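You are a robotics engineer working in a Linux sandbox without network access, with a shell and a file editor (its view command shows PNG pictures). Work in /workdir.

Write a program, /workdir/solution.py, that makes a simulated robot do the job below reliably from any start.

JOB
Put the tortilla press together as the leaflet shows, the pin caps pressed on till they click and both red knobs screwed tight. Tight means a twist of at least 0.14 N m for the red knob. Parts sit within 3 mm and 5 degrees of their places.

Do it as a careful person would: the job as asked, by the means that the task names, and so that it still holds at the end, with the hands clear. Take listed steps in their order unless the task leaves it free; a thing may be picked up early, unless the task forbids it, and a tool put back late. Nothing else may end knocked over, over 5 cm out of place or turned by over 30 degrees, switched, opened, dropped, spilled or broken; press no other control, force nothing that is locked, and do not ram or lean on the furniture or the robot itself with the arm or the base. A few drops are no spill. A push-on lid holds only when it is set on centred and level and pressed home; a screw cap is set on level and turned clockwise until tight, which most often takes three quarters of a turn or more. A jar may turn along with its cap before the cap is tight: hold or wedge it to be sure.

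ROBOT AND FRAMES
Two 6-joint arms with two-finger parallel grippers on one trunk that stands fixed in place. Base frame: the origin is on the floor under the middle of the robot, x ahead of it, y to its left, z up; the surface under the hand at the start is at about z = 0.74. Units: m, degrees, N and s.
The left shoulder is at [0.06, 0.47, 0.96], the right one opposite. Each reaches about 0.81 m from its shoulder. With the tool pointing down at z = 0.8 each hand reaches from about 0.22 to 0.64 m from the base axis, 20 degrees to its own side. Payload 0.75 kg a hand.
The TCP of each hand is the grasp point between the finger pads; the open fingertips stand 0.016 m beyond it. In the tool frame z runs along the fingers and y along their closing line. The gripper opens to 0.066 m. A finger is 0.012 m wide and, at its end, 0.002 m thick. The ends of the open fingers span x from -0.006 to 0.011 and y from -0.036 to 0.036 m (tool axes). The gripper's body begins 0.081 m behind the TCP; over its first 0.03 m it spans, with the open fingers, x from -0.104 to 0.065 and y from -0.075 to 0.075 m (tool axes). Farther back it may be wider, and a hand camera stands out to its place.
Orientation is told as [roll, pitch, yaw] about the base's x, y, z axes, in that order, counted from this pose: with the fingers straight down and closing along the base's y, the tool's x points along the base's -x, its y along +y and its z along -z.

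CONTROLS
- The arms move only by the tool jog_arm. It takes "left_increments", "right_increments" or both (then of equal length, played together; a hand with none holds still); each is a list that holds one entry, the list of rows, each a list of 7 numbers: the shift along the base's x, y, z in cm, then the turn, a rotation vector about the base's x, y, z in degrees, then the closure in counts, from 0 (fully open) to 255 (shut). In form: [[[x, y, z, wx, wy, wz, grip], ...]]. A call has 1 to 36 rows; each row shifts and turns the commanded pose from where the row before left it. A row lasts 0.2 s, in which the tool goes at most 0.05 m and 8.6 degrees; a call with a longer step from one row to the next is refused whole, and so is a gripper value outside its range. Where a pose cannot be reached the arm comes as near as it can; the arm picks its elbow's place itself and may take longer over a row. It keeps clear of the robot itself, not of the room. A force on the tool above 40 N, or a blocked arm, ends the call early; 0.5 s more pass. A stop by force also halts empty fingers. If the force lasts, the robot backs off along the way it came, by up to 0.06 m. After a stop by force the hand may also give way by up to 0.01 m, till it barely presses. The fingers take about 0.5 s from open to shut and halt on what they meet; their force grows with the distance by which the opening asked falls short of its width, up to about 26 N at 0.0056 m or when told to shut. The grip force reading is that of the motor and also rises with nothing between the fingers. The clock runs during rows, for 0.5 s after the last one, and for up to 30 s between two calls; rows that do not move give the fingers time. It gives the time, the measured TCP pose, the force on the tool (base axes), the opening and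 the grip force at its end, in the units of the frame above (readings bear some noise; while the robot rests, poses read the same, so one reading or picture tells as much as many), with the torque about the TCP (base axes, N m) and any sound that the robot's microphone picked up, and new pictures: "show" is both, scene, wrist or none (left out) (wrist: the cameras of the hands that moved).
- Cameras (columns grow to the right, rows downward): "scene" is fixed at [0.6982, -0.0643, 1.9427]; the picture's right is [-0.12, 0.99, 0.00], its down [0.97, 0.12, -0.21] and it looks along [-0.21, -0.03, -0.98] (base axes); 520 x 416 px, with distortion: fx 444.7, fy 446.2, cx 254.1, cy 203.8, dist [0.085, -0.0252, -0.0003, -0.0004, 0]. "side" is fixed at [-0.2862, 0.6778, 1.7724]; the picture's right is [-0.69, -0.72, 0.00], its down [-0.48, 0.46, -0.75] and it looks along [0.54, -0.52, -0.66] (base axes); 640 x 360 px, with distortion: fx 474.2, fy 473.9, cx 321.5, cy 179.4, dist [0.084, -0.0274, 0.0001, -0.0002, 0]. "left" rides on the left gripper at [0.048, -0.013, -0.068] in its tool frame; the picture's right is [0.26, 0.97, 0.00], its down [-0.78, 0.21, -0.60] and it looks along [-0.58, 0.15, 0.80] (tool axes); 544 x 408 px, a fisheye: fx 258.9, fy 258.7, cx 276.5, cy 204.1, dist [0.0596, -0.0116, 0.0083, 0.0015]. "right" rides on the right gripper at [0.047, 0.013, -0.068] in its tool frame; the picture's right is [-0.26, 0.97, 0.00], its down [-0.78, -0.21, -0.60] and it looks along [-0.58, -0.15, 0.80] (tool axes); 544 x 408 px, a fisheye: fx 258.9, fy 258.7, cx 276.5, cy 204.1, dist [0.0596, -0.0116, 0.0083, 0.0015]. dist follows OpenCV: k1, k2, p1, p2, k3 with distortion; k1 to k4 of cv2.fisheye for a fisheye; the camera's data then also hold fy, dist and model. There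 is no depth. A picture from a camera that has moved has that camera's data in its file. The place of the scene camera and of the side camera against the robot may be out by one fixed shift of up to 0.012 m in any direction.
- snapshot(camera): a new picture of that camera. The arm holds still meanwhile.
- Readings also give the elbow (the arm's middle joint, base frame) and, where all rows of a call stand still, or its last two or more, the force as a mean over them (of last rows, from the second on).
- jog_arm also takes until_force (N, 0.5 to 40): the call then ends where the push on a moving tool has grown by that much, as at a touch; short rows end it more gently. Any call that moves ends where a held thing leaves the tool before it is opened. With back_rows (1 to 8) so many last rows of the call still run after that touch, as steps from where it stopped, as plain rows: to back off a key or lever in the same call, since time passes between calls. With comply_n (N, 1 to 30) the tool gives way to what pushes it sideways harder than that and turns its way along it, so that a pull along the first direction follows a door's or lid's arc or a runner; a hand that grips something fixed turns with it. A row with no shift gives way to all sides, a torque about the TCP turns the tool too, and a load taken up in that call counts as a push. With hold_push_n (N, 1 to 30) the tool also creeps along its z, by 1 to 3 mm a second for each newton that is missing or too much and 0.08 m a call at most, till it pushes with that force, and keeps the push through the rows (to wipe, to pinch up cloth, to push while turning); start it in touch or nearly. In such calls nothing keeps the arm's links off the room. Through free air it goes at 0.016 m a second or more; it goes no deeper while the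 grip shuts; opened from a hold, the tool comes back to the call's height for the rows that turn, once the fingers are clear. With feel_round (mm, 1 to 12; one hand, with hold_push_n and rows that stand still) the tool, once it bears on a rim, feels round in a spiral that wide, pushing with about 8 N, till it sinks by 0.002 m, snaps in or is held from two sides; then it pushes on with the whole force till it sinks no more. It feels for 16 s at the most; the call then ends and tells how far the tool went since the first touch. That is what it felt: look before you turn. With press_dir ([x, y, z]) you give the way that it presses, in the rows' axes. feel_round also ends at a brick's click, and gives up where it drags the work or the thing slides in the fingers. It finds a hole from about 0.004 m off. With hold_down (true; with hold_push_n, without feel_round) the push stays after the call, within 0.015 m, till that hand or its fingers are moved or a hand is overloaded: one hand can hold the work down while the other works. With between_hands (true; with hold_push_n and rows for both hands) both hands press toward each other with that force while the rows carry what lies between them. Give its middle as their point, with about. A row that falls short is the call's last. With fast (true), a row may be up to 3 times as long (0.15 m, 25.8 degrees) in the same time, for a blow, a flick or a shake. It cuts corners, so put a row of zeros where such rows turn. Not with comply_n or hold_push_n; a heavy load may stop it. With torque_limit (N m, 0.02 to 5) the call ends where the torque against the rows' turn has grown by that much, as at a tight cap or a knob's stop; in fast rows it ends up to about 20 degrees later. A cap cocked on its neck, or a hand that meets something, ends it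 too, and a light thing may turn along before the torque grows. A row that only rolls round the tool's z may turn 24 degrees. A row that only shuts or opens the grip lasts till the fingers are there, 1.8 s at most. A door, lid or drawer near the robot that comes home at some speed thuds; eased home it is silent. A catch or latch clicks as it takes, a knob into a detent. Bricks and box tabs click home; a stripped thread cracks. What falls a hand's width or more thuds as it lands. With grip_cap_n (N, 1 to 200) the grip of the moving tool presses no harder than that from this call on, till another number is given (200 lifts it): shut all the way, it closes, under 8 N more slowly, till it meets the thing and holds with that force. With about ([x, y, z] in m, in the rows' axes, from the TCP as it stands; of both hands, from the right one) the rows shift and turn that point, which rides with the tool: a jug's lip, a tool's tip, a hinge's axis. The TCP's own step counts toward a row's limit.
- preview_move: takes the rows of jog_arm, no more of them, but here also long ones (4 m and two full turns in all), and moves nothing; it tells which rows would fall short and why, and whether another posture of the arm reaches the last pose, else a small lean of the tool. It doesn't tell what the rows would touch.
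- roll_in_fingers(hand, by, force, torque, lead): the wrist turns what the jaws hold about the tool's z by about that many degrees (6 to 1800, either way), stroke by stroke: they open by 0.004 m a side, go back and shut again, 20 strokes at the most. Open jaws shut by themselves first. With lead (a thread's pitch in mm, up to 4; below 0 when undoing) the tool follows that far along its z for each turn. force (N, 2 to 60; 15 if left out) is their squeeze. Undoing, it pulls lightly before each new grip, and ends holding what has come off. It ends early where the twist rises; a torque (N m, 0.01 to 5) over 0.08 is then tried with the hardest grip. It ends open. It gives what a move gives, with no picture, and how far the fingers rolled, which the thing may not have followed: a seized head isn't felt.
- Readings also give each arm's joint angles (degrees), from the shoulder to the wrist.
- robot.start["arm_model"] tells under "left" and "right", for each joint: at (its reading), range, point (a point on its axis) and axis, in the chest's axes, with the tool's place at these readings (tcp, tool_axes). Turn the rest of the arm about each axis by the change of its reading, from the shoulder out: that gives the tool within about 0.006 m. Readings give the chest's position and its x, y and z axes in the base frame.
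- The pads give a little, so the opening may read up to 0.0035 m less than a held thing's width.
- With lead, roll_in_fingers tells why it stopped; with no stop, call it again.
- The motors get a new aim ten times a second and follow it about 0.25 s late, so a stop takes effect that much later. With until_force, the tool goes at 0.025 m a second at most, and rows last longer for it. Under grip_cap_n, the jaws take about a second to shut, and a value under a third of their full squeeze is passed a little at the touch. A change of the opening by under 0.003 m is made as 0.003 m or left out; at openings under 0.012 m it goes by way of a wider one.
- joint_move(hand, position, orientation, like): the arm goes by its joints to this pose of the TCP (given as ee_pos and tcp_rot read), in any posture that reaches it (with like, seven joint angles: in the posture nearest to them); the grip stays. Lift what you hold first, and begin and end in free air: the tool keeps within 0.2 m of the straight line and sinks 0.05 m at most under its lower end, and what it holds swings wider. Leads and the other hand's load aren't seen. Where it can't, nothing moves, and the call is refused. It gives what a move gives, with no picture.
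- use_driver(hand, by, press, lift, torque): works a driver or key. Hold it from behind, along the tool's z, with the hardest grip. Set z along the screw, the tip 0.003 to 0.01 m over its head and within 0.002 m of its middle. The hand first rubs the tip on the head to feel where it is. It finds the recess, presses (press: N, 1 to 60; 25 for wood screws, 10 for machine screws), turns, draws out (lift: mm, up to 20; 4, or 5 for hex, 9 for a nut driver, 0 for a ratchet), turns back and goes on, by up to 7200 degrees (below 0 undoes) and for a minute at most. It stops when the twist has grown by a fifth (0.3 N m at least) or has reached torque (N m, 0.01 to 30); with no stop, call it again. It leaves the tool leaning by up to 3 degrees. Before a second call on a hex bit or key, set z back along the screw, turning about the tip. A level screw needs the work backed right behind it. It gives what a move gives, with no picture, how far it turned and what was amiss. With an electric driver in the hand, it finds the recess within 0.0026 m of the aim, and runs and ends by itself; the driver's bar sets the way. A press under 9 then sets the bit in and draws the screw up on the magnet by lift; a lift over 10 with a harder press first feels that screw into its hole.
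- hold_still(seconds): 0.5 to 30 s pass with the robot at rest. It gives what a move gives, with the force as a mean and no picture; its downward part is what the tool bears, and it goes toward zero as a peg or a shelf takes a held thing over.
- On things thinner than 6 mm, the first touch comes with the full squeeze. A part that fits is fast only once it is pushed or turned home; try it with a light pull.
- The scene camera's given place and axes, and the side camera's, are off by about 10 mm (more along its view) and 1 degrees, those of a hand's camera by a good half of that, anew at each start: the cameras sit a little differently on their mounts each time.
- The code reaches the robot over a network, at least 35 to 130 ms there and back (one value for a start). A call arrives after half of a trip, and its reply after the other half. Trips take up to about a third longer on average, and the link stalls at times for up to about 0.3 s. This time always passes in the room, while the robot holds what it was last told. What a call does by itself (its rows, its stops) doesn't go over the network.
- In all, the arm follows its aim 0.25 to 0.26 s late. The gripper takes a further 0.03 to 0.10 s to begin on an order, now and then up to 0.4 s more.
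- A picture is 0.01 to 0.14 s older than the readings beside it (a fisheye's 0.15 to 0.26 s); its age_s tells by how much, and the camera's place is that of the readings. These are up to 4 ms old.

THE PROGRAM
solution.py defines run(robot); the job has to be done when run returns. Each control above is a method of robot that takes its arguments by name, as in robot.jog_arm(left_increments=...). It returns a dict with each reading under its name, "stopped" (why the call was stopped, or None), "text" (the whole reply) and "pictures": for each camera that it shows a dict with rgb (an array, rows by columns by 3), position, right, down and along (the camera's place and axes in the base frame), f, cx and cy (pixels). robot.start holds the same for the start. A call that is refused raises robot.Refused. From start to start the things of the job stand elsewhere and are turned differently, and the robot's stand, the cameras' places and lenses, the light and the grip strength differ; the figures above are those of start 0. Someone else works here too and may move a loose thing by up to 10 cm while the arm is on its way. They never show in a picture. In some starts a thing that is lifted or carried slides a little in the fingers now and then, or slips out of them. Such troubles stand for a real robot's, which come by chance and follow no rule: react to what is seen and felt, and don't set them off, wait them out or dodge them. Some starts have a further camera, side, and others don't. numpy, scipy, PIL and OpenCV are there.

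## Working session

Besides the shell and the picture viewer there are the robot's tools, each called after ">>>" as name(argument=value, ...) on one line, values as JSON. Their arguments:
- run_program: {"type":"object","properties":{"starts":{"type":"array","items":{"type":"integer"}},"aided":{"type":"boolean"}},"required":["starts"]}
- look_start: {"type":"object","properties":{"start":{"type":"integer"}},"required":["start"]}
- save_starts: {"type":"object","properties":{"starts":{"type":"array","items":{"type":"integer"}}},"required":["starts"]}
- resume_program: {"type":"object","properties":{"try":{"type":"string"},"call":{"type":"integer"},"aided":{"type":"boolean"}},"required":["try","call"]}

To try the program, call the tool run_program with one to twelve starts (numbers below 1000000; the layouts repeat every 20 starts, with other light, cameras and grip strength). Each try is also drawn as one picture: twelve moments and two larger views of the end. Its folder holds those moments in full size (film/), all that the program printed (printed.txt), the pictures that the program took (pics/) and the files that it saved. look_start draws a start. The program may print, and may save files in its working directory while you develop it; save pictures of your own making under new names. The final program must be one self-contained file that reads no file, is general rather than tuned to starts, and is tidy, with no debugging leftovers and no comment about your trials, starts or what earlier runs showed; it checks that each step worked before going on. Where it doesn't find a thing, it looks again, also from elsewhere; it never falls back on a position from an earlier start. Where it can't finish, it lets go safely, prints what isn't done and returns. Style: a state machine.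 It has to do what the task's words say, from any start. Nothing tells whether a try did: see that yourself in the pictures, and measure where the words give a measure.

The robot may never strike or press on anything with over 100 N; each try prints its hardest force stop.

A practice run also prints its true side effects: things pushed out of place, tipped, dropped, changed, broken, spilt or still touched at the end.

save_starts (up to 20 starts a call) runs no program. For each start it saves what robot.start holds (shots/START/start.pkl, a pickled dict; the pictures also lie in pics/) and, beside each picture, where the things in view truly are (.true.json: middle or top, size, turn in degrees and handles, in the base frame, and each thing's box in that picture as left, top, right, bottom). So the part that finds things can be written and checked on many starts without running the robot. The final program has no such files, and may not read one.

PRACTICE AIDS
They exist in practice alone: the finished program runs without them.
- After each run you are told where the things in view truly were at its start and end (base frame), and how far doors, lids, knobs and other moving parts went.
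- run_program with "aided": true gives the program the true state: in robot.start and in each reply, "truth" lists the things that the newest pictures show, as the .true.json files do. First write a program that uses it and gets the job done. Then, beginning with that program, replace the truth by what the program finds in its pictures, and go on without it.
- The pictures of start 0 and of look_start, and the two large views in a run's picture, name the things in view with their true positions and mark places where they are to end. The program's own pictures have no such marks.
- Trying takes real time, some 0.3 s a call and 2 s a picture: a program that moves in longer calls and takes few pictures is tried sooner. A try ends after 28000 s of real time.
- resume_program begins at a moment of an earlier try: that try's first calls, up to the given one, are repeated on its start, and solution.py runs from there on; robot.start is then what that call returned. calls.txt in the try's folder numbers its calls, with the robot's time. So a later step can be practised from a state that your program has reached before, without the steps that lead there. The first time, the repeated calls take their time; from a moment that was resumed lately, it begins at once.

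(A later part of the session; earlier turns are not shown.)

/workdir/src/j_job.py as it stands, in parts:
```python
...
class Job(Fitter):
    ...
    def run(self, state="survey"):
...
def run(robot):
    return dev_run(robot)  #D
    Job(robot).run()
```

>>> run_program(starts=[6,7,10,11,12,13,14,15,16,17,18,19])

```text
start 6: the program ran to its end; ended at 2135 s after 1175 calls; force stops 0; side effects: none; picture: runs/024_start6/film.png
truly, at the start (base frame, m): press base middle [0.397, -0.068, 0.756], turned -3.0 degrees; short upright middle [0.505, -0.543, 0.781], turned 127.0 degrees; tall upright middle [0.593, 0.009, 0.795], turned 19.0 degrees; short upright middle [0.573, -0.1, 0.781], turned -122.0 degrees; tall upright middle [0.638, -0.055, 0.795], turned 76.0 degrees; pressing plate middle [0.566, -0.331, 0.763], turned -172.0 degrees; press lever middle [0.653, 0.361, 0.759], turned 92.0 degrees; hinge pin middle [0.461, 0.344, 0.761], turned -73.0 degrees; hinge pin middle [0.477, 0.291, 0.761], turned -73.0 degrees; red knob middle [0.417, -0.328, 0.758], turned -176.0 degrees; red knob middle [0.399, 0.112, 0.758], turned -9.0 degrees; pin cap middle [0.326, -0.358, 0.751], turned -122.0 degrees; pin cap middle [0.369, -0.335, 0.751], turned -119.0 degrees; pin rest middle [0.471, 0.318, 0.751], turned -73.0 degrees
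truly, at the end (base frame, m): press base middle [0.375, -0.027, 0.756], turned -6.0 degrees; short upright middle [0.268, 0.01, 0.781], turned 174.0 degrees; tall upright middle [0.482, -0.064, 0.795], turned -6.0 degrees; short upright middle [0.263, -0.042, 0.781], turned -6.0 degrees; tall upright middle [0.487, -0.012, 0.795], turned -6.0 degrees; pressing plate middle [0.356, -0.024, 0.795], turned 174.0 degrees; press lever middle [0.359, -0.026, 0.837], turned 174.0 degrees; hinge pin middle [0.484, -0.036, 0.832], turned 174.0 degrees; hinge pin middle [0.266, -0.015, 0.804], turned 174.0 degrees; red knob middle [0.24, -0.014, 0.864], turned 61.0 degrees; red knob middle [0.436, 0.026, 0.808], turned -57.0 degrees; pin cap middle [0.261, -0.061, 0.803], turned 174.0 degrees; pin cap middle [0.48, -0.083, 0.832], turned 174.0 degrees; pin rest middle [0.471, 0.319, 0.751], turned -73.0 degrees
Setback: the left hand is held up.
Setback: the left hand is held up.
Setback: the pin isn't where it was.
Setback: the left hand is held up.
Setback: stopped in row 4 (left hand): the arm was blocked (arm near the robot's body); the commanded pose is now the measured one.
Setback: the plate's cap won't click on.
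The press is put together.

start 7: the program ran to its end; ended at 2169 s after 1181 calls; force stops 0; side effects: none; picture: runs/024_start7/film.png
truly, at the start (base frame, m): press base middle [0.529, -0.113, 0.756], turned -98.0 degrees; short upright middle [0.464, -0.417, 0.781], turned -49.0 degrees; tall upright middle [0.344, 0.034, 0.795], turned 174.0 degrees; short upright middle [0.362, -0.193, 0.781], turned 44.0 degrees; tall upright middle [0.487, 0.191, 0.795], turned 140.0 degrees; pressing plate middle [0.611, -0.421, 0.763], turned 97.0 degrees; press lever middle [0.69, 0.288, 0.759], turned -171.0 degrees; hinge pin middle [0.445, 0.335, 0.761], turned -75.0 degrees; hinge pin middle [0.46, 0.281, 0.761], turned -75.0 degrees; red knob middle [0.348, -0.276, 0.758], turned -93.0 degrees; red knob middle [0.444, 0.12, 0.758], turned 4.0 degrees; pin cap middle [0.294, -0.353, 0.751], turned -62.0 degrees; pin cap middle [0.302, -0.471, 0.751], turned -60.0 degrees; pin rest middle [0.455, 0.309, 0.751], turned -75.0 degrees
truly, at the end (base frame, m): press base middle [0.375, -0.006, 0.756], turned 179.0 degrees; short upright middle [0.264, -0.03, 0.781], turned -1.0 degrees; tall upright middle [0.486, -0.033, 0.795], turned -1.0 degrees; short upright middle [0.265, 0.022, 0.781], turned 179.0 degrees; tall upright middle [0.487, 0.018, 0.795], turned -1.0 degrees; pressing plate middle [0.354, -0.006, 0.795], turned 179.0 degrees; press lever middle [0.362, -0.006, 0.837], turned 179.0 degrees; hinge pin middle [0.487, -0.006, 0.832], turned 179.0 degrees; hinge pin middle [0.264, -0.002, 0.804], turned 179.0 degrees; red knob middle [0.243, -0.004, 0.864], turned -7.0 degrees; red knob middle [0.43, 0.05, 0.808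], turned -152.0 degrees; pin cap middle [0.487, -0.053, 0.832], turned 179.0 degrees; pin cap middle [0.263, -0.05, 0.804], turned 179.0 degrees; pin rest middle [0.455, 0.309, 0.751], turned -75.0 degrees
Setback: the base isn't where it was.
Setback: can't make out the base.
Setback: the cap lies the other way round.
Setback: the knob isn't where it was.
Setback: the knob isn't where it was.
Setback: the knob isn't where it was.
Setback: the knob isn't where it was.
Setback: the knob isn't where it was.
Setback: the knob isn't where it was.
Setback: the knob isn't where it was.
Setback: the knob isn't where it was.
Not done: lever's knob.

start 10: the program ran to its end; ended at 2078 s after 1079 calls; force stops 0; side effects: none; picture: runs/024_start10/film.png
truly, at the start (base frame, m): press base middle [0.492, -0.005, 0.756], turned -88.0 degrees; short upright middle [0.54, -0.186, 0.781], turned 170.0 degrees; tall upright middle [0.291, -0.017, 0.795], turned -113.0 degrees; short upright middle [0.29, -0.069, 0.781], turned 161.0 degrees; tall upright middle [0.569, 0.288, 0.795], turned 146.0 degrees; pressing plate middle [0.619, -0.445, 0.763], turned -154.0 degrees; press lever middle [0.632, 0.18, 0.759], turned -94.0 degrees; hinge pin middle [0.426, 0.302, 0.761], turned -91.0 degrees; hinge pin middle [0.425, 0.246, 0.761], turned -91.0 degrees; red knob middle [0.481, -0.266, 0.758], turned -164.0 degrees; red knob middle [0.363, 0.146, 0.758], turned -179.0 degrees; pin cap middle [0.399, -0.361, 0.751], turned -130.0 degrees; pin cap middle [0.401, -0.44, 0.751], turned -113.0 degrees; pin rest middle [0.428, 0.274, 0.751], turned -91.0 degrees
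truly, at the end (base frame, m): press base middle [0.379, -0.009, 0.756], turned -178.0 degrees; short upright middle [0.268, 0.014, 0.781], turned -178.0 degrees; tall upright middle [0.489, 0.02, 0.795], turned -178.0 degrees; short upright middle [0.269, -0.039, 0.781], turned -179.0 degrees; tall upright middle [0.489, -0.032, 0.795], turned 2.0 degrees; pressing plate middle [0.359, -0.009, 0.795], turned -179.0 degrees; press lever middle [0.365, -0.008, 0.839], turned -179.0 degrees; hinge pin middle [0.425, 0.303, 0.761], turned -91.0 degrees; hinge pin middle [0.269, -0.011, 0.804], turned -179.0 degrees; red knob middle [0.481, -0.266, 0.758], turned -164.0 degrees; red knob middle [0.363, 0.146, 0.758], turned -179.0 degrees; pin cap middle [0.399, -0.361, 0.751], turned -130.0 degrees; pin cap middle [0.27, -0.058, 0.804], turned -179.0 degrees; pin rest middle [0.427, 0.275, 0.751], turned -91.0 degrees
Setback: can't make out the base.
Setback: can't make out the base.
Setback: the left hand can't reach along its way.
Setback: the left hand can't reach along its way.
Setback: the left hand can't reach along its way.
Setback: the left hand can't reach along its way.
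Setback: the lever doesn't go between its uprights.
Not done: lever, lever's pin, lever's cap, plate's knob, lever's knob.

start 11: the program ran to its end; ended at 1901 s after 1001 calls; force stops 0; side effects: none; picture: runs/024_start11/film.png
truly, at the start (base frame, m): press base middle [0.475, -0.109, 0.756], turned 2.0 degrees; short upright middle [0.373, -0.506, 0.781], turned -86.0 degrees; tall upright middle [0.483, 0.083, 0.795], turned 31.0 degrees; short upright middle [0.437, -0.373, 0.781], turned -1.0 degrees; tall upright middle [0.64, 0.019, 0.795], turned 32.0 degrees; pressing plate middle [0.607, -0.43, 0.763], turned -82.0 degrees; press lever middle [0.612, 0.305, 0.759], turned 78.0 degrees; hinge pin middle [0.368, 0.202, 0.761], turned -81.0 degrees; hinge pin middle [0.377, 0.146, 0.761], turned -81.0 degrees; red knob middle [0.517, -0.258, 0.758], turned -22.0 degrees; red knob middle [0.461, 0.241, 0.758], turned -95.0 degrees; pin cap middle [0.309, -0.285, 0.751], turned -126.0 degrees; pin cap middle [0.335, -0.423, 0.751], turned -65.0 degrees; pin rest middle [0.375, 0.174, 0.751], turned -81.0 degrees
truly, at the end (base frame, m): press base middle [0.362, -0.015, 0.756], turned -1.0 degrees; short upright middle [0.253, 0.012, 0.781], turned -1.0 degrees; tall upright middle [0.473, 0.01, 0.795], turned -1.0 degrees; short upright middle [0.252, -0.04, 0.781], turned -1.0 degrees; tall upright middle [0.472, -0.043, 0.795], turned 179.0 degrees; pressing plate middle [0.343, -0.015, 0.795], turned 179.0 degrees; press lever middle [0.346, -0.016, 0.837], turned 179.0 degrees; hinge pin middle [0.253, -0.012, 0.804], turned 179.0 degrees; hinge pin middle [0.472, -0.016, 0.832], turned 179.0 degrees;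 red knob middle [0.227, -0.013, 0.864], turned -38.0 degrees; red knob middle [0.419, 0.041, 0.808], turned -140.0 degrees; pin cap middle [0.471, -0.063, 0.832], turned 179.0 degrees; pin cap middle [0.252, -0.059, 0.804], turned 179.0 degrees; pin rest middle [0.375, 0.175, 0.751], turned -81.0 degrees
Setback: the base isn't where it was.
The press is put together.

start 12: the program ran to its end; ended at 1802 s after 977 calls; force stops 0; side effects: none; picture: runs/024_start12/film.png
truly, at the start (base frame, m): press base middle [0.439, -0.037, 0.756], turned 10.0 degrees; short upright middle [0.421, -0.184, 0.781], turned -11.0 degrees; tall upright middle [0.635, 0.081, 0.795], turned -27.0 degrees; short upright middle [0.43, -0.291, 0.781], turned 179.0 degrees; tall upright middle [0.618, 0.297, 0.795], turned -180.0 degrees; pressing plate middle [0.629, -0.506, 0.763], turned -24.0 degrees; press lever middle [0.611, 0.188, 0.759], turned 180.0 degrees; hinge pin middle [0.463, 0.336, 0.761], turned -66.0 degrees; hinge pin middle [0.486, 0.285, 0.761], turned -66.0 degrees; red knob middle [0.62, -0.234, 0.758], turned -106.0 degrees; red knob middle [0.386, 0.123, 0.758], turned 68.0 degrees; pin cap middle [0.481, -0.341, 0.751], turned -60.0 degrees; pin cap middle [0.367, -0.489, 0.751], turned -103.0 degrees; pin rest middle [0.477, 0.311, 0.751], turned -66.0 degrees
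truly, at the end (base frame, m): press base middle [0.376, 0.004, 0.756], turned 1.0 degrees; short upright middle [0.266, 0.029, 0.781], turned 0.0 degrees; tall upright middle [0.486, -0.022, 0.795], turned -179.0 degrees; short upright middle [0.267, -0.024, 0.781], turned 1.0 degrees; tall upright middle [0.486, 0.031, 0.795], turned -179.0 degrees; pressing plate middle [0.357, 0.004, 0.795], turned -180.0 degrees; press lever middle [0.36, 0.002, 0.837], turned -179.0 degrees; hinge pin middle [0.486, 0.006, 0.832], turned -179.0 degrees; hinge pin middle [0.267, 0.004, 0.804], turned -180.0 degrees; red knob middle [0.24, 0.001, 0.864], turned -77.0 degrees; red knob middle [0.432, 0.062, 0.808], turned 64.0 degrees; pin cap middle [0.486, -0.041, 0.832], turned -179.0 degrees; pin cap middle [0.267, -0.044, 0.804], turned -180.0 degrees; pin rest middle [0.477, 0.311, 0.751], turned -66.0 degrees
The press is put together.

start 13: the program ran to its end; ended at 2339 s after 1230 calls; force stops 0; side effects: none; picture: runs/024_start13/film.png
truly, at the start (base frame, m): press base middle [0.499, -0.113, 0.756], turned -93.0 degrees; short upright middle [0.655, -0.151, 0.781], turned -6.0 degrees; tall upright middle [0.5, 0.158, 0.795], turned -104.0 degrees; short upright middle [0.352, -0.3, 0.781], turned 109.0 degrees; tall upright middle [0.317, -0.063, 0.795], turned -78.0 degrees; pressing plate middle [0.648, -0.445, 0.763], turned -83.0 degrees; press lever middle [0.705, 0.248, 0.759], turned 171.0 degrees; hinge pin middle [0.402, 0.294, 0.761], turned -51.0 degrees; hinge pin middle [0.437, 0.25, 0.761], turned -51.0 degrees; red knob middle [0.285, -0.386, 0.758], turned 158.0 degrees; red knob middle [0.357, 0.05, 0.758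], turned 21.0 degrees; pin cap middle [0.346, -0.433, 0.751], turned -52.0 degrees; pin cap middle [0.484, -0.476, 0.751], turned -125.0 degrees; pin rest middle [0.421, 0.274, 0.751], turned -51.0 degrees
truly, at the end (base frame, m): press base middle [0.378, 0.0, 0.756], turned 179.0 degrees; short upright middle [0.269, 0.027, 0.781], turned 179.0 degrees; tall upright middle [0.488, 0.024, 0.795], turned 179.0 degrees; short upright middle [0.268, -0.026, 0.781], turned 179.0 degrees; tall upright middle [0.487, -0.028, 0.795], turned -1.0 degrees; pressing plate middle [0.359, -0.002, 0.795], turned 179.0 degrees; press lever middle [0.361, -0.002, 0.837], turned 180.0 degrees; hinge pin middle [0.269, 0.001, 0.804], turned 179.0 degrees; hinge pin middle [0.487, 0.0, 0.832], turned 180.0 degrees; red knob middle [0.241, -0.001, 0.864], turned -5.0 degrees; red knob middle [0.436, 0.054, 0.808], turned -121.0 degrees; pin cap middle [0.268, -0.046, 0.804], turned 179.0 degrees; pin cap middle [0.486, -0.047, 0.832], turned 180.0 degrees; pin rest middle [0.421, 0.274, 0.751], turned -51.0 degrees
Setback: the plate isn't where it was.
Setback: the lever doesn't go between its uprights.
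The press is put together.

start 14: the program ran to its end; ended at 2190 s after 1142 calls; force stops 0; side effects: none; picture: runs/024_start14/film.png
truly, at the start (base frame, m): press base middle [0.488, -0.028, 0.756], turned -2.0 degrees; short upright middle [0.26, -0.411, 0.781], turned 73.0 degrees; tall upright middle [0.274, 0.225, 0.795], turned 87.0 degrees; short upright middle [0.468, -0.297, 0.781], turned -49.0 degrees; tall upright middle [0.54, 0.175, 0.795], turned 96.0 degrees; pressing plate middle [0.64, -0.462, 0.763], turned -111.0 degrees; press lever middle [0.706, 0.324, 0.759], turned -130.0 degrees; hinge pin middle [0.463, 0.282, 0.761], turned -96.0 degrees; hinge pin middle [0.457, 0.227, 0.761], turned -96.0 degrees; red knob middle [0.413, -0.198, 0.758], turned -56.0 degrees; red knob middle [0.222, 0.091, 0.758], turned -85.0 degrees; pin cap middle [0.411, -0.378, 0.751], turned -75.0 degrees; pin cap middle [0.451, -0.483, 0.751], turned -124.0 degrees; pin rest middle [0.462, 0.254, 0.751], turned -96.0 degrees
truly, at the end (base frame, m): press base middle [0.372, -0.016, 0.756], turned 3.0 degrees; short upright middle [0.261, 0.005, 0.781], turned -177.0 degrees; tall upright middle [0.483, -0.036, 0.795], turned 3.0 degrees; short upright middle [0.264, -0.047, 0.781], turned 3.0 degrees; tall upright middle [0.48, 0.016, 0.795], turned 3.0 degrees; pressing plate middle [0.353, -0.016, 0.795], turned -177.0 degrees; press lever middle [0.355, -0.017, 0.837], turned -177.0 degrees; hinge pin middle [0.263, -0.02, 0.804], turned -177.0 degrees; hinge pin middle [0.481, -0.009, 0.832], turned -177.0 degrees; red knob middle [0.235, -0.023, 0.864], turned -63.0 degrees; red knob middle [0.425, 0.046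, 0.808], turned 27.0 degrees; pin cap middle [0.265, -0.067, 0.804], turned -177.0 degrees; pin cap middle [0.483, -0.056, 0.832], turned -177.0 degrees; pin rest middle [0.462, 0.254, 0.751], turned -95.0 degrees
Setback: stopped in row 4 (right hand): the held thing left the tool; the commanded pose is now the measured one.
Setback: can't make out the base.
Setback: stopped in row 23 (left hand): the held thing left the tool; the commanded pose is now the measured one.
Setback: no clear way for the left hand.
Setback: no clear way for the left hand.
The press is put together.

start 15: the program ran to its end; ended at 2174 s after 1147 calls; force stops 0; side effects: none; picture: runs/024_start15/film.png
truly, at the start (base frame, m): press base middle [0.442, -0.102, 0.756], turned 94.0 degrees; short upright middle [0.626, -0.171, 0.781], turned -34.0 degrees; tall upright middle [0.56, 0.07, 0.795], turned -100.0 degrees; short upright middle [0.627, -0.08, 0.781], turned -59.0 degrees; tall upright middle [0.627, 0.07, 0.795], turned -143.0 degrees; pressing plate middle [0.671, -0.47, 0.763], turned -47.0 degrees; press lever middle [0.688, 0.273, 0.759], turned 158.0 degrees; hinge pin middle [0.45, 0.328, 0.761], turned -87.0 degrees; hinge pin middle [0.452, 0.272, 0.761], turned -87.0 degrees; red knob middle [0.553, -0.295, 0.758], turned 166.0 degrees; red knob middle [0.238, 0.116, 0.758], turned 96.0 degrees; pin cap middle [0.273, -0.344, 0.751], turned -127.0 degrees; pin cap middle [0.342, -0.421, 0.751], turned -51.0 degrees; pin rest middle [0.454, 0.3, 0.751], turned -87.0 degrees
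truly, at the end (base frame, m): press base middle [0.378, -0.011, 0.756], turned 2.0 degrees; short upright middle [0.269, -0.041, 0.781], turned 2.0 degrees; tall upright middle [0.488, 0.019, 0.795], turned -178.0 degrees; short upright middle [0.267, 0.011, 0.781], turned -177.0 degrees; tall upright middle [0.489, -0.033, 0.795], turned -178.0 degrees; pressing plate middle [0.359, -0.011, 0.795], turned -178.0 degrees; press lever middle [0.361, -0.013, 0.837], turned -178.0 degrees; hinge pin middle [0.652, 0.43, 0.748], turned -129.0 degrees; hinge pin middle [0.268, -0.014, 0.804], turned -178.0 degrees; red knob middle [0.553, -0.295, 0.758], turned 166.0 degrees; red knob middle [0.554, 0.56, 0.758], turned 21.0 degrees; pin cap middle [0.27, -0.061, 0.804], turned -178.0 degrees; pin cap middle [0.333, -0.372, 0.751], turned 20.0 degrees; pin rest middle [0.454, 0.302, 0.751], turned -89.0 degrees
Setback: no hand can get the pin.
Setback: no hand can get the pin.
Setback: no hand can get the pin.
Setback: no hand can get the pin.
Setback: the lever's cap won't click on.
Setback: the lever's cap won't click on.
Setback: the lever's pin won't go through.
Setback: the lever's pin won't go through.
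Not done: lever, lever's pin, lever's cap, plate's knob, lever's knob.

start 16: the program ran to its end; ended at 1814 s after 1018 calls; force stops 0; side effects: none; picture: runs/024_start16/film.png
truly, at the start (base frame, m): press base middle [0.524, -0.065, 0.756], turned -95.0 degrees; short upright middle [0.522, -0.246, 0.781], turned 10.0 degrees; tall upright middle [0.383, -0.048, 0.795], turned -31.0 degrees; short upright middle [0.328, -0.25, 0.781], turned 25.0 degrees; tall upright middle [0.39, 0.053, 0.795], turned -69.0 degrees; pressing plate middle [0.612, -0.45, 0.763], turned -170.0 degrees; press lever middle [0.589, 0.17, 0.759], turned 180.0 degrees; hinge pin middle [0.346, 0.279, 0.761], turned -79.0 degrees; hinge pin middle [0.357, 0.224, 0.761], turned -79.0 degrees; red knob middle [0.316, -0.405, 0.758], turned 133.0 degrees; red knob middle [0.58, 0.285, 0.758], turned 133.0 degrees; pin cap middle [0.378, -0.313, 0.751], turned -66.0 degrees; pin cap middle [0.37, -0.439, 0.751], turned -67.0 degrees; pin rest middle [0.354, 0.252, 0.751], turned -79.0 degrees; leaflet middle [0.774, -0.076, 0.873], turned -91.0 degrees
truly, at the end (base frame, m): press base middle [0.382, 0.011, 0.756], turned -176.0 degrees; short upright middle [0.274, -0.023, 0.781], turned 4.0 degrees; tall upright middle [0.493, -0.006, 0.795], turned 4.0 degrees; short upright middle [0.27, 0.029, 0.781], turned 4.0 degrees; tall upright middle [0.489, 0.046, 0.795], turned -176.0 degrees; pressing plate middle [0.363, 0.01, 0.795], turned -176.0 degrees; press lever middle [0.365, 0.011, 0.837], turned -176.0 degrees; hinge pin middle [0.491, 0.022, 0.832], turned -176.0 degrees; hinge pin middle [0.273, 0.004, 0.804], turned -176.0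 degrees; red knob middle [0.246, 0.003, 0.864], turned -53.0 degrees; red knob middle [0.434, 0.073, 0.808], turned 67.0 degrees; pin cap middle [0.494, -0.025, 0.832], turned -176.0 degrees; pin cap middle [0.276, -0.043, 0.804], turned -176.0 degrees; pin rest middle [0.354, 0.253, 0.751], turned -79.0 degrees
The press is put together.

start 17: the program ran to its end; ended at 2588 s after 1358 calls; force stops 0; side effects: none; picture: runs/024_start17/film.png
truly, at the start (base frame, m): press base middle [0.485, -0.016, 0.756], turned -93.0 degrees; short upright middle [0.354, -0.179, 0.781], turned 6.0 degrees; tall upright middle [0.34, -0.048, 0.795], turned 114.0 degrees; short upright middle [0.604, -0.246, 0.781], turned 121.0 degrees; tall upright middle [0.203, 0.117, 0.795], turned 95.0 degrees; pressing plate middle [0.679, -0.468, 0.763], turned -63.0 degrees; press lever middle [0.635, 0.117, 0.759], turned 91.0 degrees; hinge pin middle [0.449, 0.317, 0.761], turned -60.0 degrees; hinge pin middle [0.477, 0.268, 0.761], turned -60.0 degrees; red knob middle [0.342, -0.384, 0.758], turned -156.0 degrees; red knob middle [0.572, 0.206, 0.758], turned 19.0 degrees; pin cap middle [0.443, -0.304, 0.751], turned -73.0 degrees; pin cap middle [0.422, -0.358, 0.751], turned -109.0 degrees; pin rest middle [0.465, 0.294, 0.751], turned -60.0 degrees
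truly, at the end (base frame, m): press base middle [0.374, -0.015, 0.756], turned 176.0 degrees; short upright middle [0.266, 0.019, 0.781], turned -5.0 degrees; tall upright middle [0.481, -0.049, 0.795], turned 175.0 degrees; short upright middle [0.262, -0.033, 0.781], turned 176.0 degrees; tall upright middle [0.485, 0.003, 0.795], turned 175.0 degrees; pressing plate middle [0.355, -0.013, 0.795], turned 175.0 degrees; press lever middle [0.356, -0.013, 0.837], turned 175.0 degrees; hinge pin middle [0.265, -0.005, 0.804], turned 176.0 degrees; hinge pin middle [0.482, -0.021, 0.832], turned 175.0 degrees; red knob middle [0.237, -0.004, 0.864], turned 105.0 degrees; red knob middle [0.434, 0.039, 0.808], turned -20.0 degrees; pin cap middle [0.478, -0.068, 0.832], turned 175.0 degrees; pin cap middle [0.261, -0.052, 0.803], turned 176.0 degrees; pin rest middle [0.466, 0.294, 0.751], turned -60.0 degrees
Setback: the lever's pin won't go through.
The press is put together.

start 18: the program did not end by itself; ended at 60 s after 25 calls; force stops 0; side effects: press knob0 is still touched; picture: runs/024_start18/film.png
truly, at the start (base frame, m): press base middle [0.513, -0.045, 0.756], turned 4.0 degrees; short upright middle [0.379, -0.235, 0.781], turned 99.0 degrees; tall upright middle [0.467, 0.326, 0.795], turned 25.0 degrees; short upright middle [0.318, -0.418, 0.781], turned 84.0 degrees; tall upright middle [0.333, 0.105, 0.795], turned 3.0 degrees; pressing plate middle [0.57, -0.428, 0.763], turned -70.0 degrees; press lever middle [0.691, 0.219, 0.759], turned -160.0 degrees; hinge pin middle [0.447, 0.234, 0.761], turned -91.0 degrees; hinge pin middle [0.447, 0.178, 0.761], turned -91.0 degrees; red knob middle [0.313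, -0.119, 0.758], turned 174.0 degrees; red knob middle [0.226, 0.266, 0.758], turned 62.0 degrees; pin cap middle [0.37, -0.299, 0.751], turned -76.0 degrees; pin cap middle [0.356, -0.352, 0.751], turned -109.0 degrees; pin rest middle [0.449, 0.206, 0.751], turned -91.0 degrees
truly, at the end (base frame, m): press base middle [0.513, -0.045, 0.756], turned 4.0 degrees; short upright middle [0.379, -0.235, 0.781], turned 99.0 degrees; tall upright middle [0.467, 0.326, 0.795], turned 25.0 degrees; short upright middle [0.318, -0.418, 0.781], turned 84.0 degrees; tall upright middle [0.333, 0.105, 0.795], turned 3.0 degrees; pressing plate middle [0.57, -0.428, 0.763], turned -70.0 degrees; press lever middle [0.691, 0.219, 0.759], turned -160.0 degrees; hinge pin middle [0.447, 0.234, 0.761], turned -91.0 degrees; hinge pin middle [0.447, 0.178, 0.761], turned -91.0 degrees; red knob middle [0.313, -0.117, 0.782], turned 173.0 degrees; red knob middle [0.226, 0.266, 0.758], turned 62.0 degrees; pin cap middle [0.37, -0.299, 0.751], turned -76.0 degrees; pin cap middle [0.356, -0.352, 0.751], turned -109.0 degrees; pin rest middle [0.449, 0.206, 0.751], turned -91.0 degrees

start 19: the program ran to its end; ended at 2149 s after 1099 calls; force stops 0; side effects: none; picture: runs/024_start19/film.png
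truly, at the start (base frame, m): press base middle [0.444, -0.039, 0.756], turned -63.0 degrees; short upright middle [0.476, -0.276, 0.781], turned -80.0 degrees; tall upright middle [0.732, 0.153, 0.795], turned 23.0 degrees; short upright middle [0.646, 0.084, 0.781], turned -148.0 degrees; tall upright middle [0.301, 0.343, 0.795], turned -12.0 degrees; pressing plate middle [0.595, -0.448, 0.763], turned -174.0 degrees; press lever middle [0.613, 0.311, 0.759], turned -90.0 degrees; hinge pin middle [0.519, 0.279, 0.761], turned -81.0 degrees; hinge pin middle [0.527, 0.224, 0.761], turned -81.0 degrees; red knob middle [0.352, -0.526, 0.758], turned -92.0 degrees; red knob middle [0.36, 0.189, 0.758], turned 122.0 degrees; pin cap middle [0.351, -0.388, 0.751], turned -106.0 degrees; pin cap middle [0.332, -0.467, 0.751], turned -95.0 degrees; pin rest middle [0.525, 0.252, 0.751], turned -81.0 degrees
truly, at the end (base frame, m): press base middle [0.37, -0.023, 0.756], turned -7.0 degrees; short upright middle [0.264, 0.017, 0.781], turned -8.0 degrees; tall upright middle [0.475, -0.063, 0.795], turned 172.0 degrees; short upright middle [0.257, -0.034, 0.781], turned -7.0 degrees; tall upright middle [0.482, -0.011, 0.795], turned 173.0 degrees; pressing plate middle [0.35, -0.019, 0.795], turned 172.0 degrees; press lever middle [0.353, -0.022, 0.837], turned 172.0 degrees; hinge pin middle [0.478, -0.036, 0.832], turned 172.0 degrees; hinge pin middle [0.261, -0.007, 0.804], turned 172.0 degrees; red knob middle [0.235, -0.006, 0.864], turned 12.0 degrees; red knob middle [0.432, 0.028, 0.808], turned 11.0 degrees; pin cap middle [0.472, -0.083, 0.832], turned 172.0 degrees; pin cap middle [0.254, -0.054, 0.804], turned 172.0 degrees; pin rest middle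 [0.524, 0.253, 0.751], turned -82.0 degrees
Setback: the pin wasn't gripped squarely.
Setback: the lever isn't where it was.
The press is put together.
```

```bash
cd /workdir; ls runs/024_start18 runs/024_start12 | tr '\n' ' '; echo; cat runs/024_start18/printed.txt | tail -15; tail -8 runs/024_start18/notes.txt | cut -c1-200; tail -3 runs/024_start18/calls.txt | cut -c1-200; cat tr.sh nt.sh
```

```text
runs/024_start12: calls.txt ck film film.png log.pkl notes.txt ov pics printed.txt solution.py  runs/024_start18: calls.txt ck film film.png log.pkl notes.txt ov pics printed.txt solution.py 
[18 44] carry tall cost 9.3 direct 1003.5 (np.int64(0), np.int64(6)) [array([0.454, 0.483])]
[18 44] carry knob cost 7.7 direct 2000.1 (np.int64(0), np.int64(5)) [array([0.511, 0.507])]
[18 44] == STATE take
[20 53] look left base:0.94/127/2.0 plate:0.97/67/0.9 short:0.94/83/1.0 knob:0.85/67/1.7
[22 56] look left base:0.96/103/0.3 plate:0.98/64/0.7 short:0.88/91/1.0 knob:0.83/95/1.0
[22 56] settled left 0 0.7
[23 58] settled left 0 0.9
[24 59] gripped knob 32.0 force 28.9
23 57.5 s jog_arm
24 58.9 s jog_arm
25 60.3 s jog_arm
#!/bin/bash
# tr.sh run : states and troubles
grep -h "TROUBLE\|STOPPED\|^\[[0-9 ]*\] left \|drag [0-9]\|gripped\|eased\|tight after\|missing\|Traceback" /workdir/runs/$1/notes.txt | sed 's/np.int64//g;s/array//g;s/  */ /g;s/\[ /[/g;s/<run_path>.Trouble: //;s/rot \[[^]]*\] lead \[[^]]*\]//g;s/force [0-9.]*//;s/; the commanded.*one//' | grep -v STOPPED | cut -c1-${W:-140}
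#!/bin/bash
# nt.sh run from to [all]
awk -v a=$2 -v b=$3 '{n=substr($1,2)+0; if(n>=a&&n<=b)print}' /workdir/runs/$1/notes.txt | if [ -z "$4" ]; then grep -v "candidate\|look\|settled\|final\|STATE choose"; else grep -v "candidate\|final"; fi | sed 's/np.int64//g;s/array//g;s/  */ /g;s/\[ /[/g' | cut -c1-${W:-150}
```

```bash
cd /workdir; for r in runs/024*; do echo $r $(stat -c %y $r/notes.txt | cut -c12-19) $(stat -c %y $r/ck/0000.pkl | cut -c12-19); done; free -m; cat /sys/fs/cgroup/memory.max /sys/fs/cgroup/memory.peak /sys/fs/cgroup/memory.events 2>/dev/null; dmesg 2>/dev/null | tail -3; df -h /workdir | tail -1; du -sh runs; ls -la runs/024_start18/ov runs/024_start18/ck | tail -12
```

```text
runs/024_start10 02:05:22 00:43:24
runs/024_start11 02:04:18 00:42:35
runs/024_start12 02:05:37 00:41:56
runs/024_start13 02:22:36 00:43:22
runs/024_start14 02:18:42 00:43:24
runs/024_start15 02:18:48 00:42:35
runs/024_start16 02:06:03 00:41:57
runs/024_start17 02:31:16 00:42:28
runs/024_start18 00:44:32 00:41:54
runs/024_start19 02:16:10 00:43:17
runs/024_start6 02:20:18 00:41:57
runs/024_start7 02:15:47 00:42:35
               total        used        free      shared  buff/cache   available
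Mem:            3984         308        3739          13         121        3676
Swap:              0           0           0
/dev/vda        252G  8.1G   74G  10% /
6.3G	runs
drwxr-xr-x 6 agent agent    4096 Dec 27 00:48 ..
-rw-r--r-- 1 agent agent 2887453 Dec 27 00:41 0000.pkl
-rw-r--r-- 1 agent agent 1545043 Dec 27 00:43 0015.pkl
-rw-r--r-- 1 agent agent  215491 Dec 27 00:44 0018.pkl

runs/024_start18/ov:
total 1188
drwxr-xr-x 2 agent agent   4096 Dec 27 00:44 .
drwxr-xr-x 6 agent agent   4096 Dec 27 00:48 ..
-rw-r--r-- 1 agent agent 412591 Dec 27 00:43 0018_scene.pkl
-rw-r--r-- 1 agent agent 397721 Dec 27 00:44 0020_left.pkl
-rw-r--r-- 1 agent agent 393152 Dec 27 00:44 0022_left.pkl
```

```bash
cd /workdir; grep -n "put right\|tight after\|examined\|TROUBLE\|STATE regrip\|STATE check\|STATE search\|missing" runs/024_start7/notes.txt | sed -E 's/^[0-9]+://; s/<run_path>.Trouble: //; s/ +/ /g; s/\[ /[/g' | cut -c1-170 | head -60
```

```text
[61 139] TROUBLE the base isn't where it was ['run', 'drag', 'slide', 'reach_for', 'sight']
[63 144] == STATE search
[63 144] missing ['base']
[314 569] examined short upright at [0.8 0.4 0.6] rot [-0. -0.2 -0.2] lead [0.7 0.4 0.6]
[314 569] examined short upright at [0.4 -0.4 0.3] rot [-0.2 0.1 -0.1] lead [0.5 -0.3 0.3]
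[345 632] TROUBLE can't make out the base ['run', 'fit', 'fit_bar', 'line_up', 'align']
[447 829] TROUBLE the cap lies the other way round ['run', 'take', 'pick_up', 'grab', 'reach_for', 'target']
[499 929] examined tall upright at [-0.1 0.6 0.3] rot [-0.2 0. -0.2] lead [-0.1 0.6 0.2]
[499 929] examined tall upright at [-0.1 0.2 0.1] rot [-0.1 0.1 -0.3] lead [-0.1 0.3 0.1]
[908 1628] tight after 2178.0
[911 1631] put right 0.5 [1.174 -2.789 0. ] slid -0.1 at [0.1 -2.1 0.6] rot [-0.1 0.1 0.7] lead [0.2 -0.8 0.5] [380.123 -1.477]
[913 1634] put right 1.5 [1.062 -2.895 0. ] slid -0.2 at [0.2 -2.4 0.7] rot [-0. 0.1 0.5] lead [0.2 -1.4 0.5] [380.291 -1.934]
[915 1636] put right 2.5 [0.269 -1.784 0. ] slid -0.3 at [-0.1 -1.7 0.7] rot [-0. 0.1 0.1] lead [-0.1 -1.6 0.6] [380.406 -2.187]
[917 1639] put right 3.5 [0.174 -1.584 0. ] slid -0.3 at [-0.1 -1.6 0.8] rot [0. 0.1 -0. ] lead [-0.1 -1.7 0.6] [380.387 -2.24 ]
[919 1641] put right 4.5 [1.214 -0.908 0. ] slid -0.6 at [0.9 -0.9 1. ] rot [-0. 0.1 -0. ] lead [1. -1. 0.7] [380.048 -3.4 ]
[1092 1949] tight after 2146.0
[1095 1953] put right 0.5 [1.247 1.043 -0. ] slid -0.1 at [1.5 1.8 1.6] rot [0.8 0. -0.2] lead [1.5 2.1 1.7] [380.497 -2.711]
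[1097 1955] put right 1.5 [-0.285 1.296 -0. ] slid 0.0 at [-0. 1.4 1.6] rot [0.8 0.1 0.2] lead [-0. 0.8 1.7] [380.678 -2.407]
[1099 1958] put right 2.5 [1.921 0.403 -0. ] slid -0.5 at [2.2 0.3 1.5] rot [0.8 0. 0.2] lead [2.2 -0.4 1.6] [380.377 -2.225]
[1101 1960] put right 3.5 [1.794 1.981 -0.001] slid 1.4 at [3.1 1.6 1.5] rot [0.8 0. 0.4] lead [3.1 0.6 1.6] [380.569 -2.269]
[1103 1962] put right 4.5 [1.735 0.846 -0.001] slid 2.0 at [3.2 0.8 1.5] rot [0.8 0. 0.2] lead [3.2 0.2 1.5] [380.678 -2.217]
[1110 1979] == STATE check
[1114 1992] examined plate at [0.7 0.6 0.5] rot [0.2 0.6 -0.1] lead [1. 0.3 -0.6]
[1114 1992] examined short upright at [1.4 0.6 1. ] rot [0.1 -0.1 0. ] lead [1.3 0.5 1. ]
[1114 1992] examined short upright at [0.6 -0.8 0.6] rot [-0.5 0.1 -0.3] lead [0.7 -0.7 0.6]
[1114 1992] examined plate's pin at [1.3 -1.8 0.7] rot [-2.8 -0. 0.3] lead [0.9 -1.9 -3.8]
[1114 1992] examined plate's cap at [2. -0.6 -0.3] rot [0.1 2.6 0.4] lead [2. -0.6 -0.3]
[1114 1992] examined plate's knob at [0.3 0. -2. ] rot [-0.2 0.2 -0. ] lead [0.3 0. -2. ]
[1120 2015] examined lever at [1.3 0.5 1.2] rot [1.2 0.1 0. ] lead [1.3 0.2 1.4]
[1120 2015] examined tall upright at [-1.4 0.1 0.4] rot [-0.4 -0.9 -0.3] lead [-1.6 0.2 0.4]
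[1120 2015] examined tall upright at [-1.1 -1. 0. ] rot [-0.3 -1. 0.5] lead [-1.4 -0.9 0. ]
[1120 2015] examined lever's pin at [-3.6 -2.3 0.7] rot [-1.5 0. 1.1] lead [-5.4 -2.4 -1.7]
[1120 2015] examined lever's cap at [-2.1 -3. -0.3] rot [-0.4 3.3 -0.5] lead [-2.2 -3. -0.2]
[1120 2015] examined lever's knob at [-0.6 0.4 -1.7] rot [0.8 0.1 -0. ] lead [-0.6 0.4 -1.7]
[1123 2026] == STATE regrip
[1126 2034] TROUBLE the knob isn't where it was ['run', 'regrip', 'grab', 'reach_for', 'sight']
[1128 2039] == STATE regrip
[1131 2046] TROUBLE the knob isn't where it was ['run', 'regrip', 'grab', 'reach_for', 'sight']
[1133 2052] == STATE regrip
[1136 2060] TROUBLE the knob isn't where it was ['run', 'regrip', 'grab', 'reach_for', 'sight']
[1138 2065] == STATE regrip
[1141 2073] TROUBLE the knob isn't where it was ['run', 'regrip', 'grab', 'reach_for', 'sight']
[1143 2078] == STATE regrip
[1146 2086] TROUBLE the knob isn't where it was ['run', 'regrip', 'grab', 'reach_for', 'sight']
[1166 2128] == STATE regrip
[1169 2135] TROUBLE the knob isn't where it was ['run', 'regrip', 'grab', 'reach_for', 'sight']
[1171 2141] == STATE regrip
[1174 2151] TROUBLE the knob isn't where it was ['run', 'regrip', 'grab', 'reach_for', 'sight']
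[1176 2156] == STATE regrip
[1179 2164] TROUBLE the knob isn't where it was ['run', 'regrip', 'grab', 'reach_for', 'sight']
```

```bash
cd /workdir; cat ov.py | head -20; W=190 ./nt.sh 024_start7 1095 1126 all | grep look | cut -c1-200; python3 ov.py 024_start7 2 1.0 1095l 1095r 1120l 1126r
```

```text
"""ov.py run cols scale n[l|r|s] ... : refit and draw"""
exec(open('/workdir/dev.py').read())
ims=[];VERB[0]=1
for f in ovfiles(sys.argv[1],sys.argv[4:]):
    W,pic=loadov(f);fits=W.observe(pic,sorted(W.parts[1:],key=lambda p:p.parent in W.hands.values()))
    im=dev_draw(pic,fits,float(sys.argv[3]));cv2.putText(im,os.path.basename(f)[:-4],(5,15),0,0.5,(0,255,255),1);ims.append(im)
tile(ims,int(sys.argv[2]))
[1095 1953] look left base:0.91/82/0.7 plate:0.68/59/1.7 lever:0.81/107/1.1 tall:0.94/16/0.6 tall:1.00/18/0.2 short:0.87/28/0.5 pin:1.00/28/0.1 pin:1.00/15/0.7 knob:0.91/34/1.1 knob:0.93/27/
[1095 1953] look right base:0.92/43/1.2 plate:0.91/45/2.5 lever:0.85/149/1.6 short:0.91/52/1.9 pin:1.00/44/2.5 knob:0.86/89/2.4
[1097 1955] look left base:0.91/82/0.8 lever:0.78/109/1.9 tall:0.90/13/0.4 tall:0.94/18/0.6 short:0.91/27/0.5 pin:1.00/28/0.3 pin:0.87/15/0.6 knob:0.97/29/0.3 knob:0.89/28/0.6 !plate:0.43/41
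[1097 1955] look right base:0.89/44/0.7 plate:0.91/45/1.4 lever:0.83/151/1.4 short:0.91/51/1.4 pin:0.98/43/2.1 knob:0.84/88/1.9
[1099 1958] look left base:0.91/81/0.7 lever:0.94/109/1.6 tall:0.85/14/0.4 tall:1.00/19/0.9 short:0.90/27/0.7 pin:1.00/29/0.7 pin:0.90/14/0.1 knob:0.94/31/0.8 knob:0.86/28/0.8 !plate:0.52/45
[1099 1958] look right base:0.88/41/1.3 plate:0.92/47/1.2 lever:0.89/154/2.4 short:0.91/51/1.1 pin:0.98/45/1.9 knob:0.89/87/0.9
[1101 1960] look left base:0.92/82/0.6 lever:0.71/108/1.8 tall:0.91/14/1.3 tall:1.00/19/1.8 short:0.90/27/0.6 pin:1.00/29/0.4 pin:0.87/15/2.0 knob:0.93/28/0.3 plate:0.56/46/1.5 !knob:0.38/26
[1101 1960] look right base:0.85/47/1.3 plate:1.00/45/1.6 lever:0.79/158/1.8 short:0.98/49/1.3 pin:0.98/43/1.6 !knob:0.21/58/2.5
[1103 1962] look left base:0.93/82/0.6 plate:0.69/42/1.1 lever:0.80/108/0.9 tall:0.94/16/0.8 tall:1.00/18/0.9 short:0.89/27/0.6 pin:1.00/29/0.2 pin:0.94/15/1.2 knob:0.97/28/0.1 !knob:0.28/25
[1103 1962] look right base:0.83/46/1.0 plate:0.98/45/1.4 lever:0.87/162/2.9 short:0.92/49/1.7 pin:0.98/43/1.1 !knob:0.30/59/3.8
[1110 1979] look scene 
[1113 1991] look left plate:0.94/108/0.7 lever:0.80/151/3.1 short:0.92/46/1.6 pin:0.99/48/0.5 knob:0.74/16/1.3 cap:0.90/10/0.5 !base:0.49/78/1.3 !knob:0.22/27/0.8
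[1113 1991] look right base:0.87/30/0.8 plate:0.99/35/0.8 lever:0.86/186/3.2 rest:0.70/46/1.9 short:0.90/41/1.2 knob:1.00/16/2.1 cap:0.91/38/0.7 !knob:0.17/44/2.4
[1114 1992] look left plate:0.94/109/0.6 lever:0.82/152/2.2 short:0.94/46/1.0 pin:0.99/48/0.5 knob:0.77/17/1.1 cap:0.91/11/0.4 !base:0.50/78/1.7 !knob:0.14/27/0.1
[1114 1992] look right base:0.86/29/0.3 plate:0.97/34/0.7 lever:0.87/186/2.2 rest:0.71/46/0.9 short:0.90/38/0.7 knob:1.00/16/1.3 cap:0.91/38/0.2 !knob:0.25/55/1.7
[1119 2014] look left base:0.94/13/0.9 plate:0.93/23/2.2 lever:0.77/114/3.9 tall:0.89/40/2.2 tall:0.91/56/2.1 pin:1.00/56/2.4 knob:0.92/34/1.0 cap:0.81/12/1.5
[1119 2014] look right base:0.97/26/1.3 plate:0.95/26/1.7 lever:0.99/161/1.8 tall:0.94/63/2.0 tall:0.97/35/0.5 cap:0.86/39/2.4 !rest:0.43/25/1.7
[1120 2015] look left base:0.94/13/0.7 plate:0.97/26/0.8 lever:0.87/123/2.5 tall:0.89/39/1.3 tall:0.92/55/0.9 pin:0.96/56/1.1 knob:0.90/34/0.5 cap:0.90/12/0.3
[1120 2015] look right base:0.98/27/0.8 plate:0.95/26/1.1 lever:0.99/162/1.6 tall:0.94/64/0.7 tall:0.95/34/0.4 cap:0.80/47/1.0 !rest:0.37/25/1.8
[1123 2026] look scene 
[1125 2032] look right base:0.91/82/0.7 plate:0.96/123/1.1 lever:0.79/150/2.2 tall:0.97/19/0.7 tall:1.00/18/0.4 short:0.93/24/1.4 pin:0.82/11/0.3 pin:1.00/10/0.7 knob:0.96/32/0.2 cap:0.99/33
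[1126 2034] look right base:0.90/86/0.6 plate:0.96/124/0.8 lever:0.80/151/1.5 tall:0.97/19/0.6 tall:1.00/18/0.3 short:0.94/27/1.0 pin:0.82/11/0.2 pin:1.00/10/0.6 knob:0.96/32/0.2 cap:0.99/26
```

View /workdir/v/a.png

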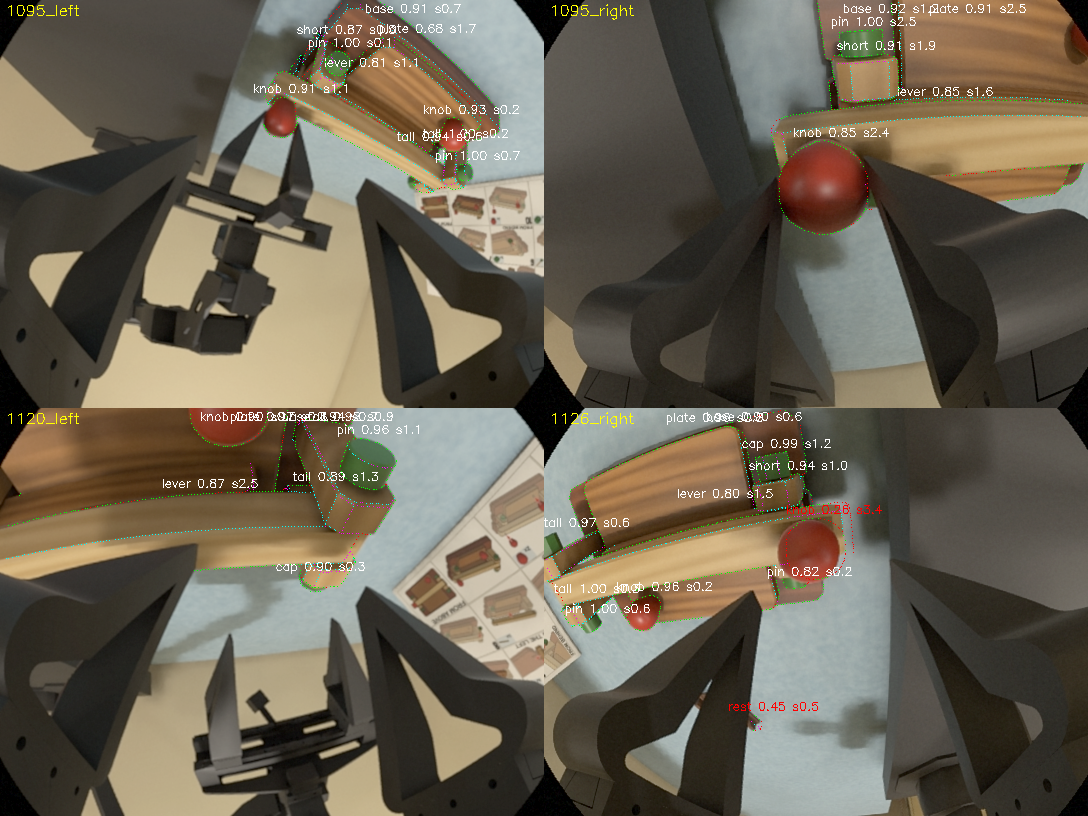

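```bash
cd /workdir; cat > ev.sh <<'EOF'
#!/bin/bash
# ev.sh run pattern from to
awk -v a=${3:-0} -v b=${4:-99999} '{n=substr($1,2)+0; if(n>=a&&n<=b)print}' /workdir/runs/$1/notes.txt | grep -E "$2" | sed -E 's/<run_path>.Trouble: //; s/np.int64//g; s/array//g; s/ +/ /g; s/\[ /[/g; s/^\[([0-9]+) [0-9]+\]/\1/; s/; the commanded.*one//; s/.run., //' | cut -c1-${W:-150}
EOF
chmod +x ev.sh; ./ev.sh 024_start10 "TROUBLE|gripped lever|drag [0-9]|carry lever|gate|left lever|missing|STATE (surv|give)" | head -50
```

```text
0 == STATE survey
18 drag 21.1 base left [0.118 0. 0.026] [0.375 0. ] ['tall', 'short']
39 drag 18.8 base left [0.118 0. 0.026] [0.385 0. ] ['tall']
59 look left lever:0.79/14/1.0 tall:0.97/116/0.8
61 drag 15.0 base right [-0.118 0. 0.026] [0.375 -0. ] []
76 drag 9.3 base left [-0.118 0. 0.026] [0.375 -0. ] []
307 TROUBLE can't make out the base ['fit', 'fit_bar', 'line_up', 'align']
335 TROUBLE can't make out the base ['fit', 'fit_bar', 'line_up', 'align']
372 gate at [-0.7 -0.5 25.6] rot [-0.1 -0. 0.4] lead [-0.7 0.3 25.6]
564 carry lever cost 1000.7 direct 1000.7 ((1), (5)) []
564 drag 17.5 lever left [-0.11 0. 0.017] [0.61 0.299] []
566 look left lever:0.95/125/2.8 rest:0.88/16/1.3
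568 look left lever:0.92/122/1.7
571 gripped lever 30.0 force 30.6
576 look left lever:0.95/126/0.6
578 carry lever cost 3.8 direct 3.8 ((0), (13)) []
580 look left lever:0.96/196/0.4 rest:0.85/50/1.4 pin:0.77/43/1.5
582 look left lever:0.91/195/0.9 rest:1.00/25/0.5
587 gripped lever 29.6 force 31.3
607 gate at [-1.3 -1.2 22.4] rot [-0.1 5.6 -0.4] lead [0.5 -0.4 34.6]
621 TROUBLE the left hand can't reach along its way ['fit', 'fit_bar', 'pass_gate', 'align', 'line', 'straight']
632 look left lever:0.99/221/1.3 rest:1.00/32/1.1 pin:0.60/20/1.2
634 carry lever cost 1.9 direct 1.9 ((0), (13)) []
636 look left lever:0.98/198/1.1 rest:0.96/34/1.0 !pin:0.53/23/1.5
638 look left lever:0.97/197/1.4 rest:0.97/19/0.5
641 gripped lever 29.2 force 30.9
655 gate at [-0.3 -0.1 28.2] rot [0.2 3. -0. ] lead [0.5 -0. 34.7]
664 gate at [0.1 0.1 28.6] rot [0. 2.8 -0.1] lead [0.9 0.4 34.7]
673 gate at [0.6 -0. 27.4] rot [-0. 3.2 -0.1] lead [1.5 0.2 34.3]
681 TROUBLE the left hand can't reach along its way ['fit', 'fit_bar', 'pass_gate', 'align', 'line', 'straight']
688 look left lever:1.00/179/0.3
693 look left lever:0.99/231/0.8 rest:0.94/27/1.1 pin:0.79/35/1.3
695 carry lever cost 2.0 direct 2.0 ((0), (13)) []
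697 look left lever:0.99/198/1.0 rest:0.92/30/0.8 pin:0.81/41/1.9
699 look left lever:0.98/196/1.3 rest:0.85/14/0.5 pin:0.95/14/1.2
704 gripped lever 29.2 force 31.0
724 gate at [-0.5 -0.6 27. ] rot [0.1 3.4 -0.3] lead [0.5 0. 34.4]
733 gate at [-1.5 0.5 29. ] rot [0.4 1.9 -0.3] lead [-1. 1.1 33.2]
742 gate at [-4. -0.2 21.1] rot [-0.1 5.8 0.2] lead [-2. -0.6 33.8]
742 TROUBLE the left hand can't reach along its way ['fit', 'fit_bar', 'pass_gate', 'line', 'straight']
749 look left lever:0.95/189/0.7
757 carry lever cost 1.9 direct 1.9 ((0), (13)) []
763 gripped lever 29.2 force 31.2
784 gate at [-0.5 0. 26.6] rot [0.2 3.8 -0.1] lead [0.7 0.1 34.9]
793 gate at [-1.7 -0.7 24.7] rot [0.1 4.6 -0.2] lead [-0.2 -0.2 34.7]
799 TROUBLE the left hand can't reach along its way ['fit', 'fit_bar', 'pass_gate', 'align', 'line', 'straight']
803 look left lever:0.93/196/1.0
805 look left lever:0.93/190/0.5
810 look left lever:0.96/235/1.7
812 carry lever cost 1.8 direct 1.8 ((0), (12)) []
```

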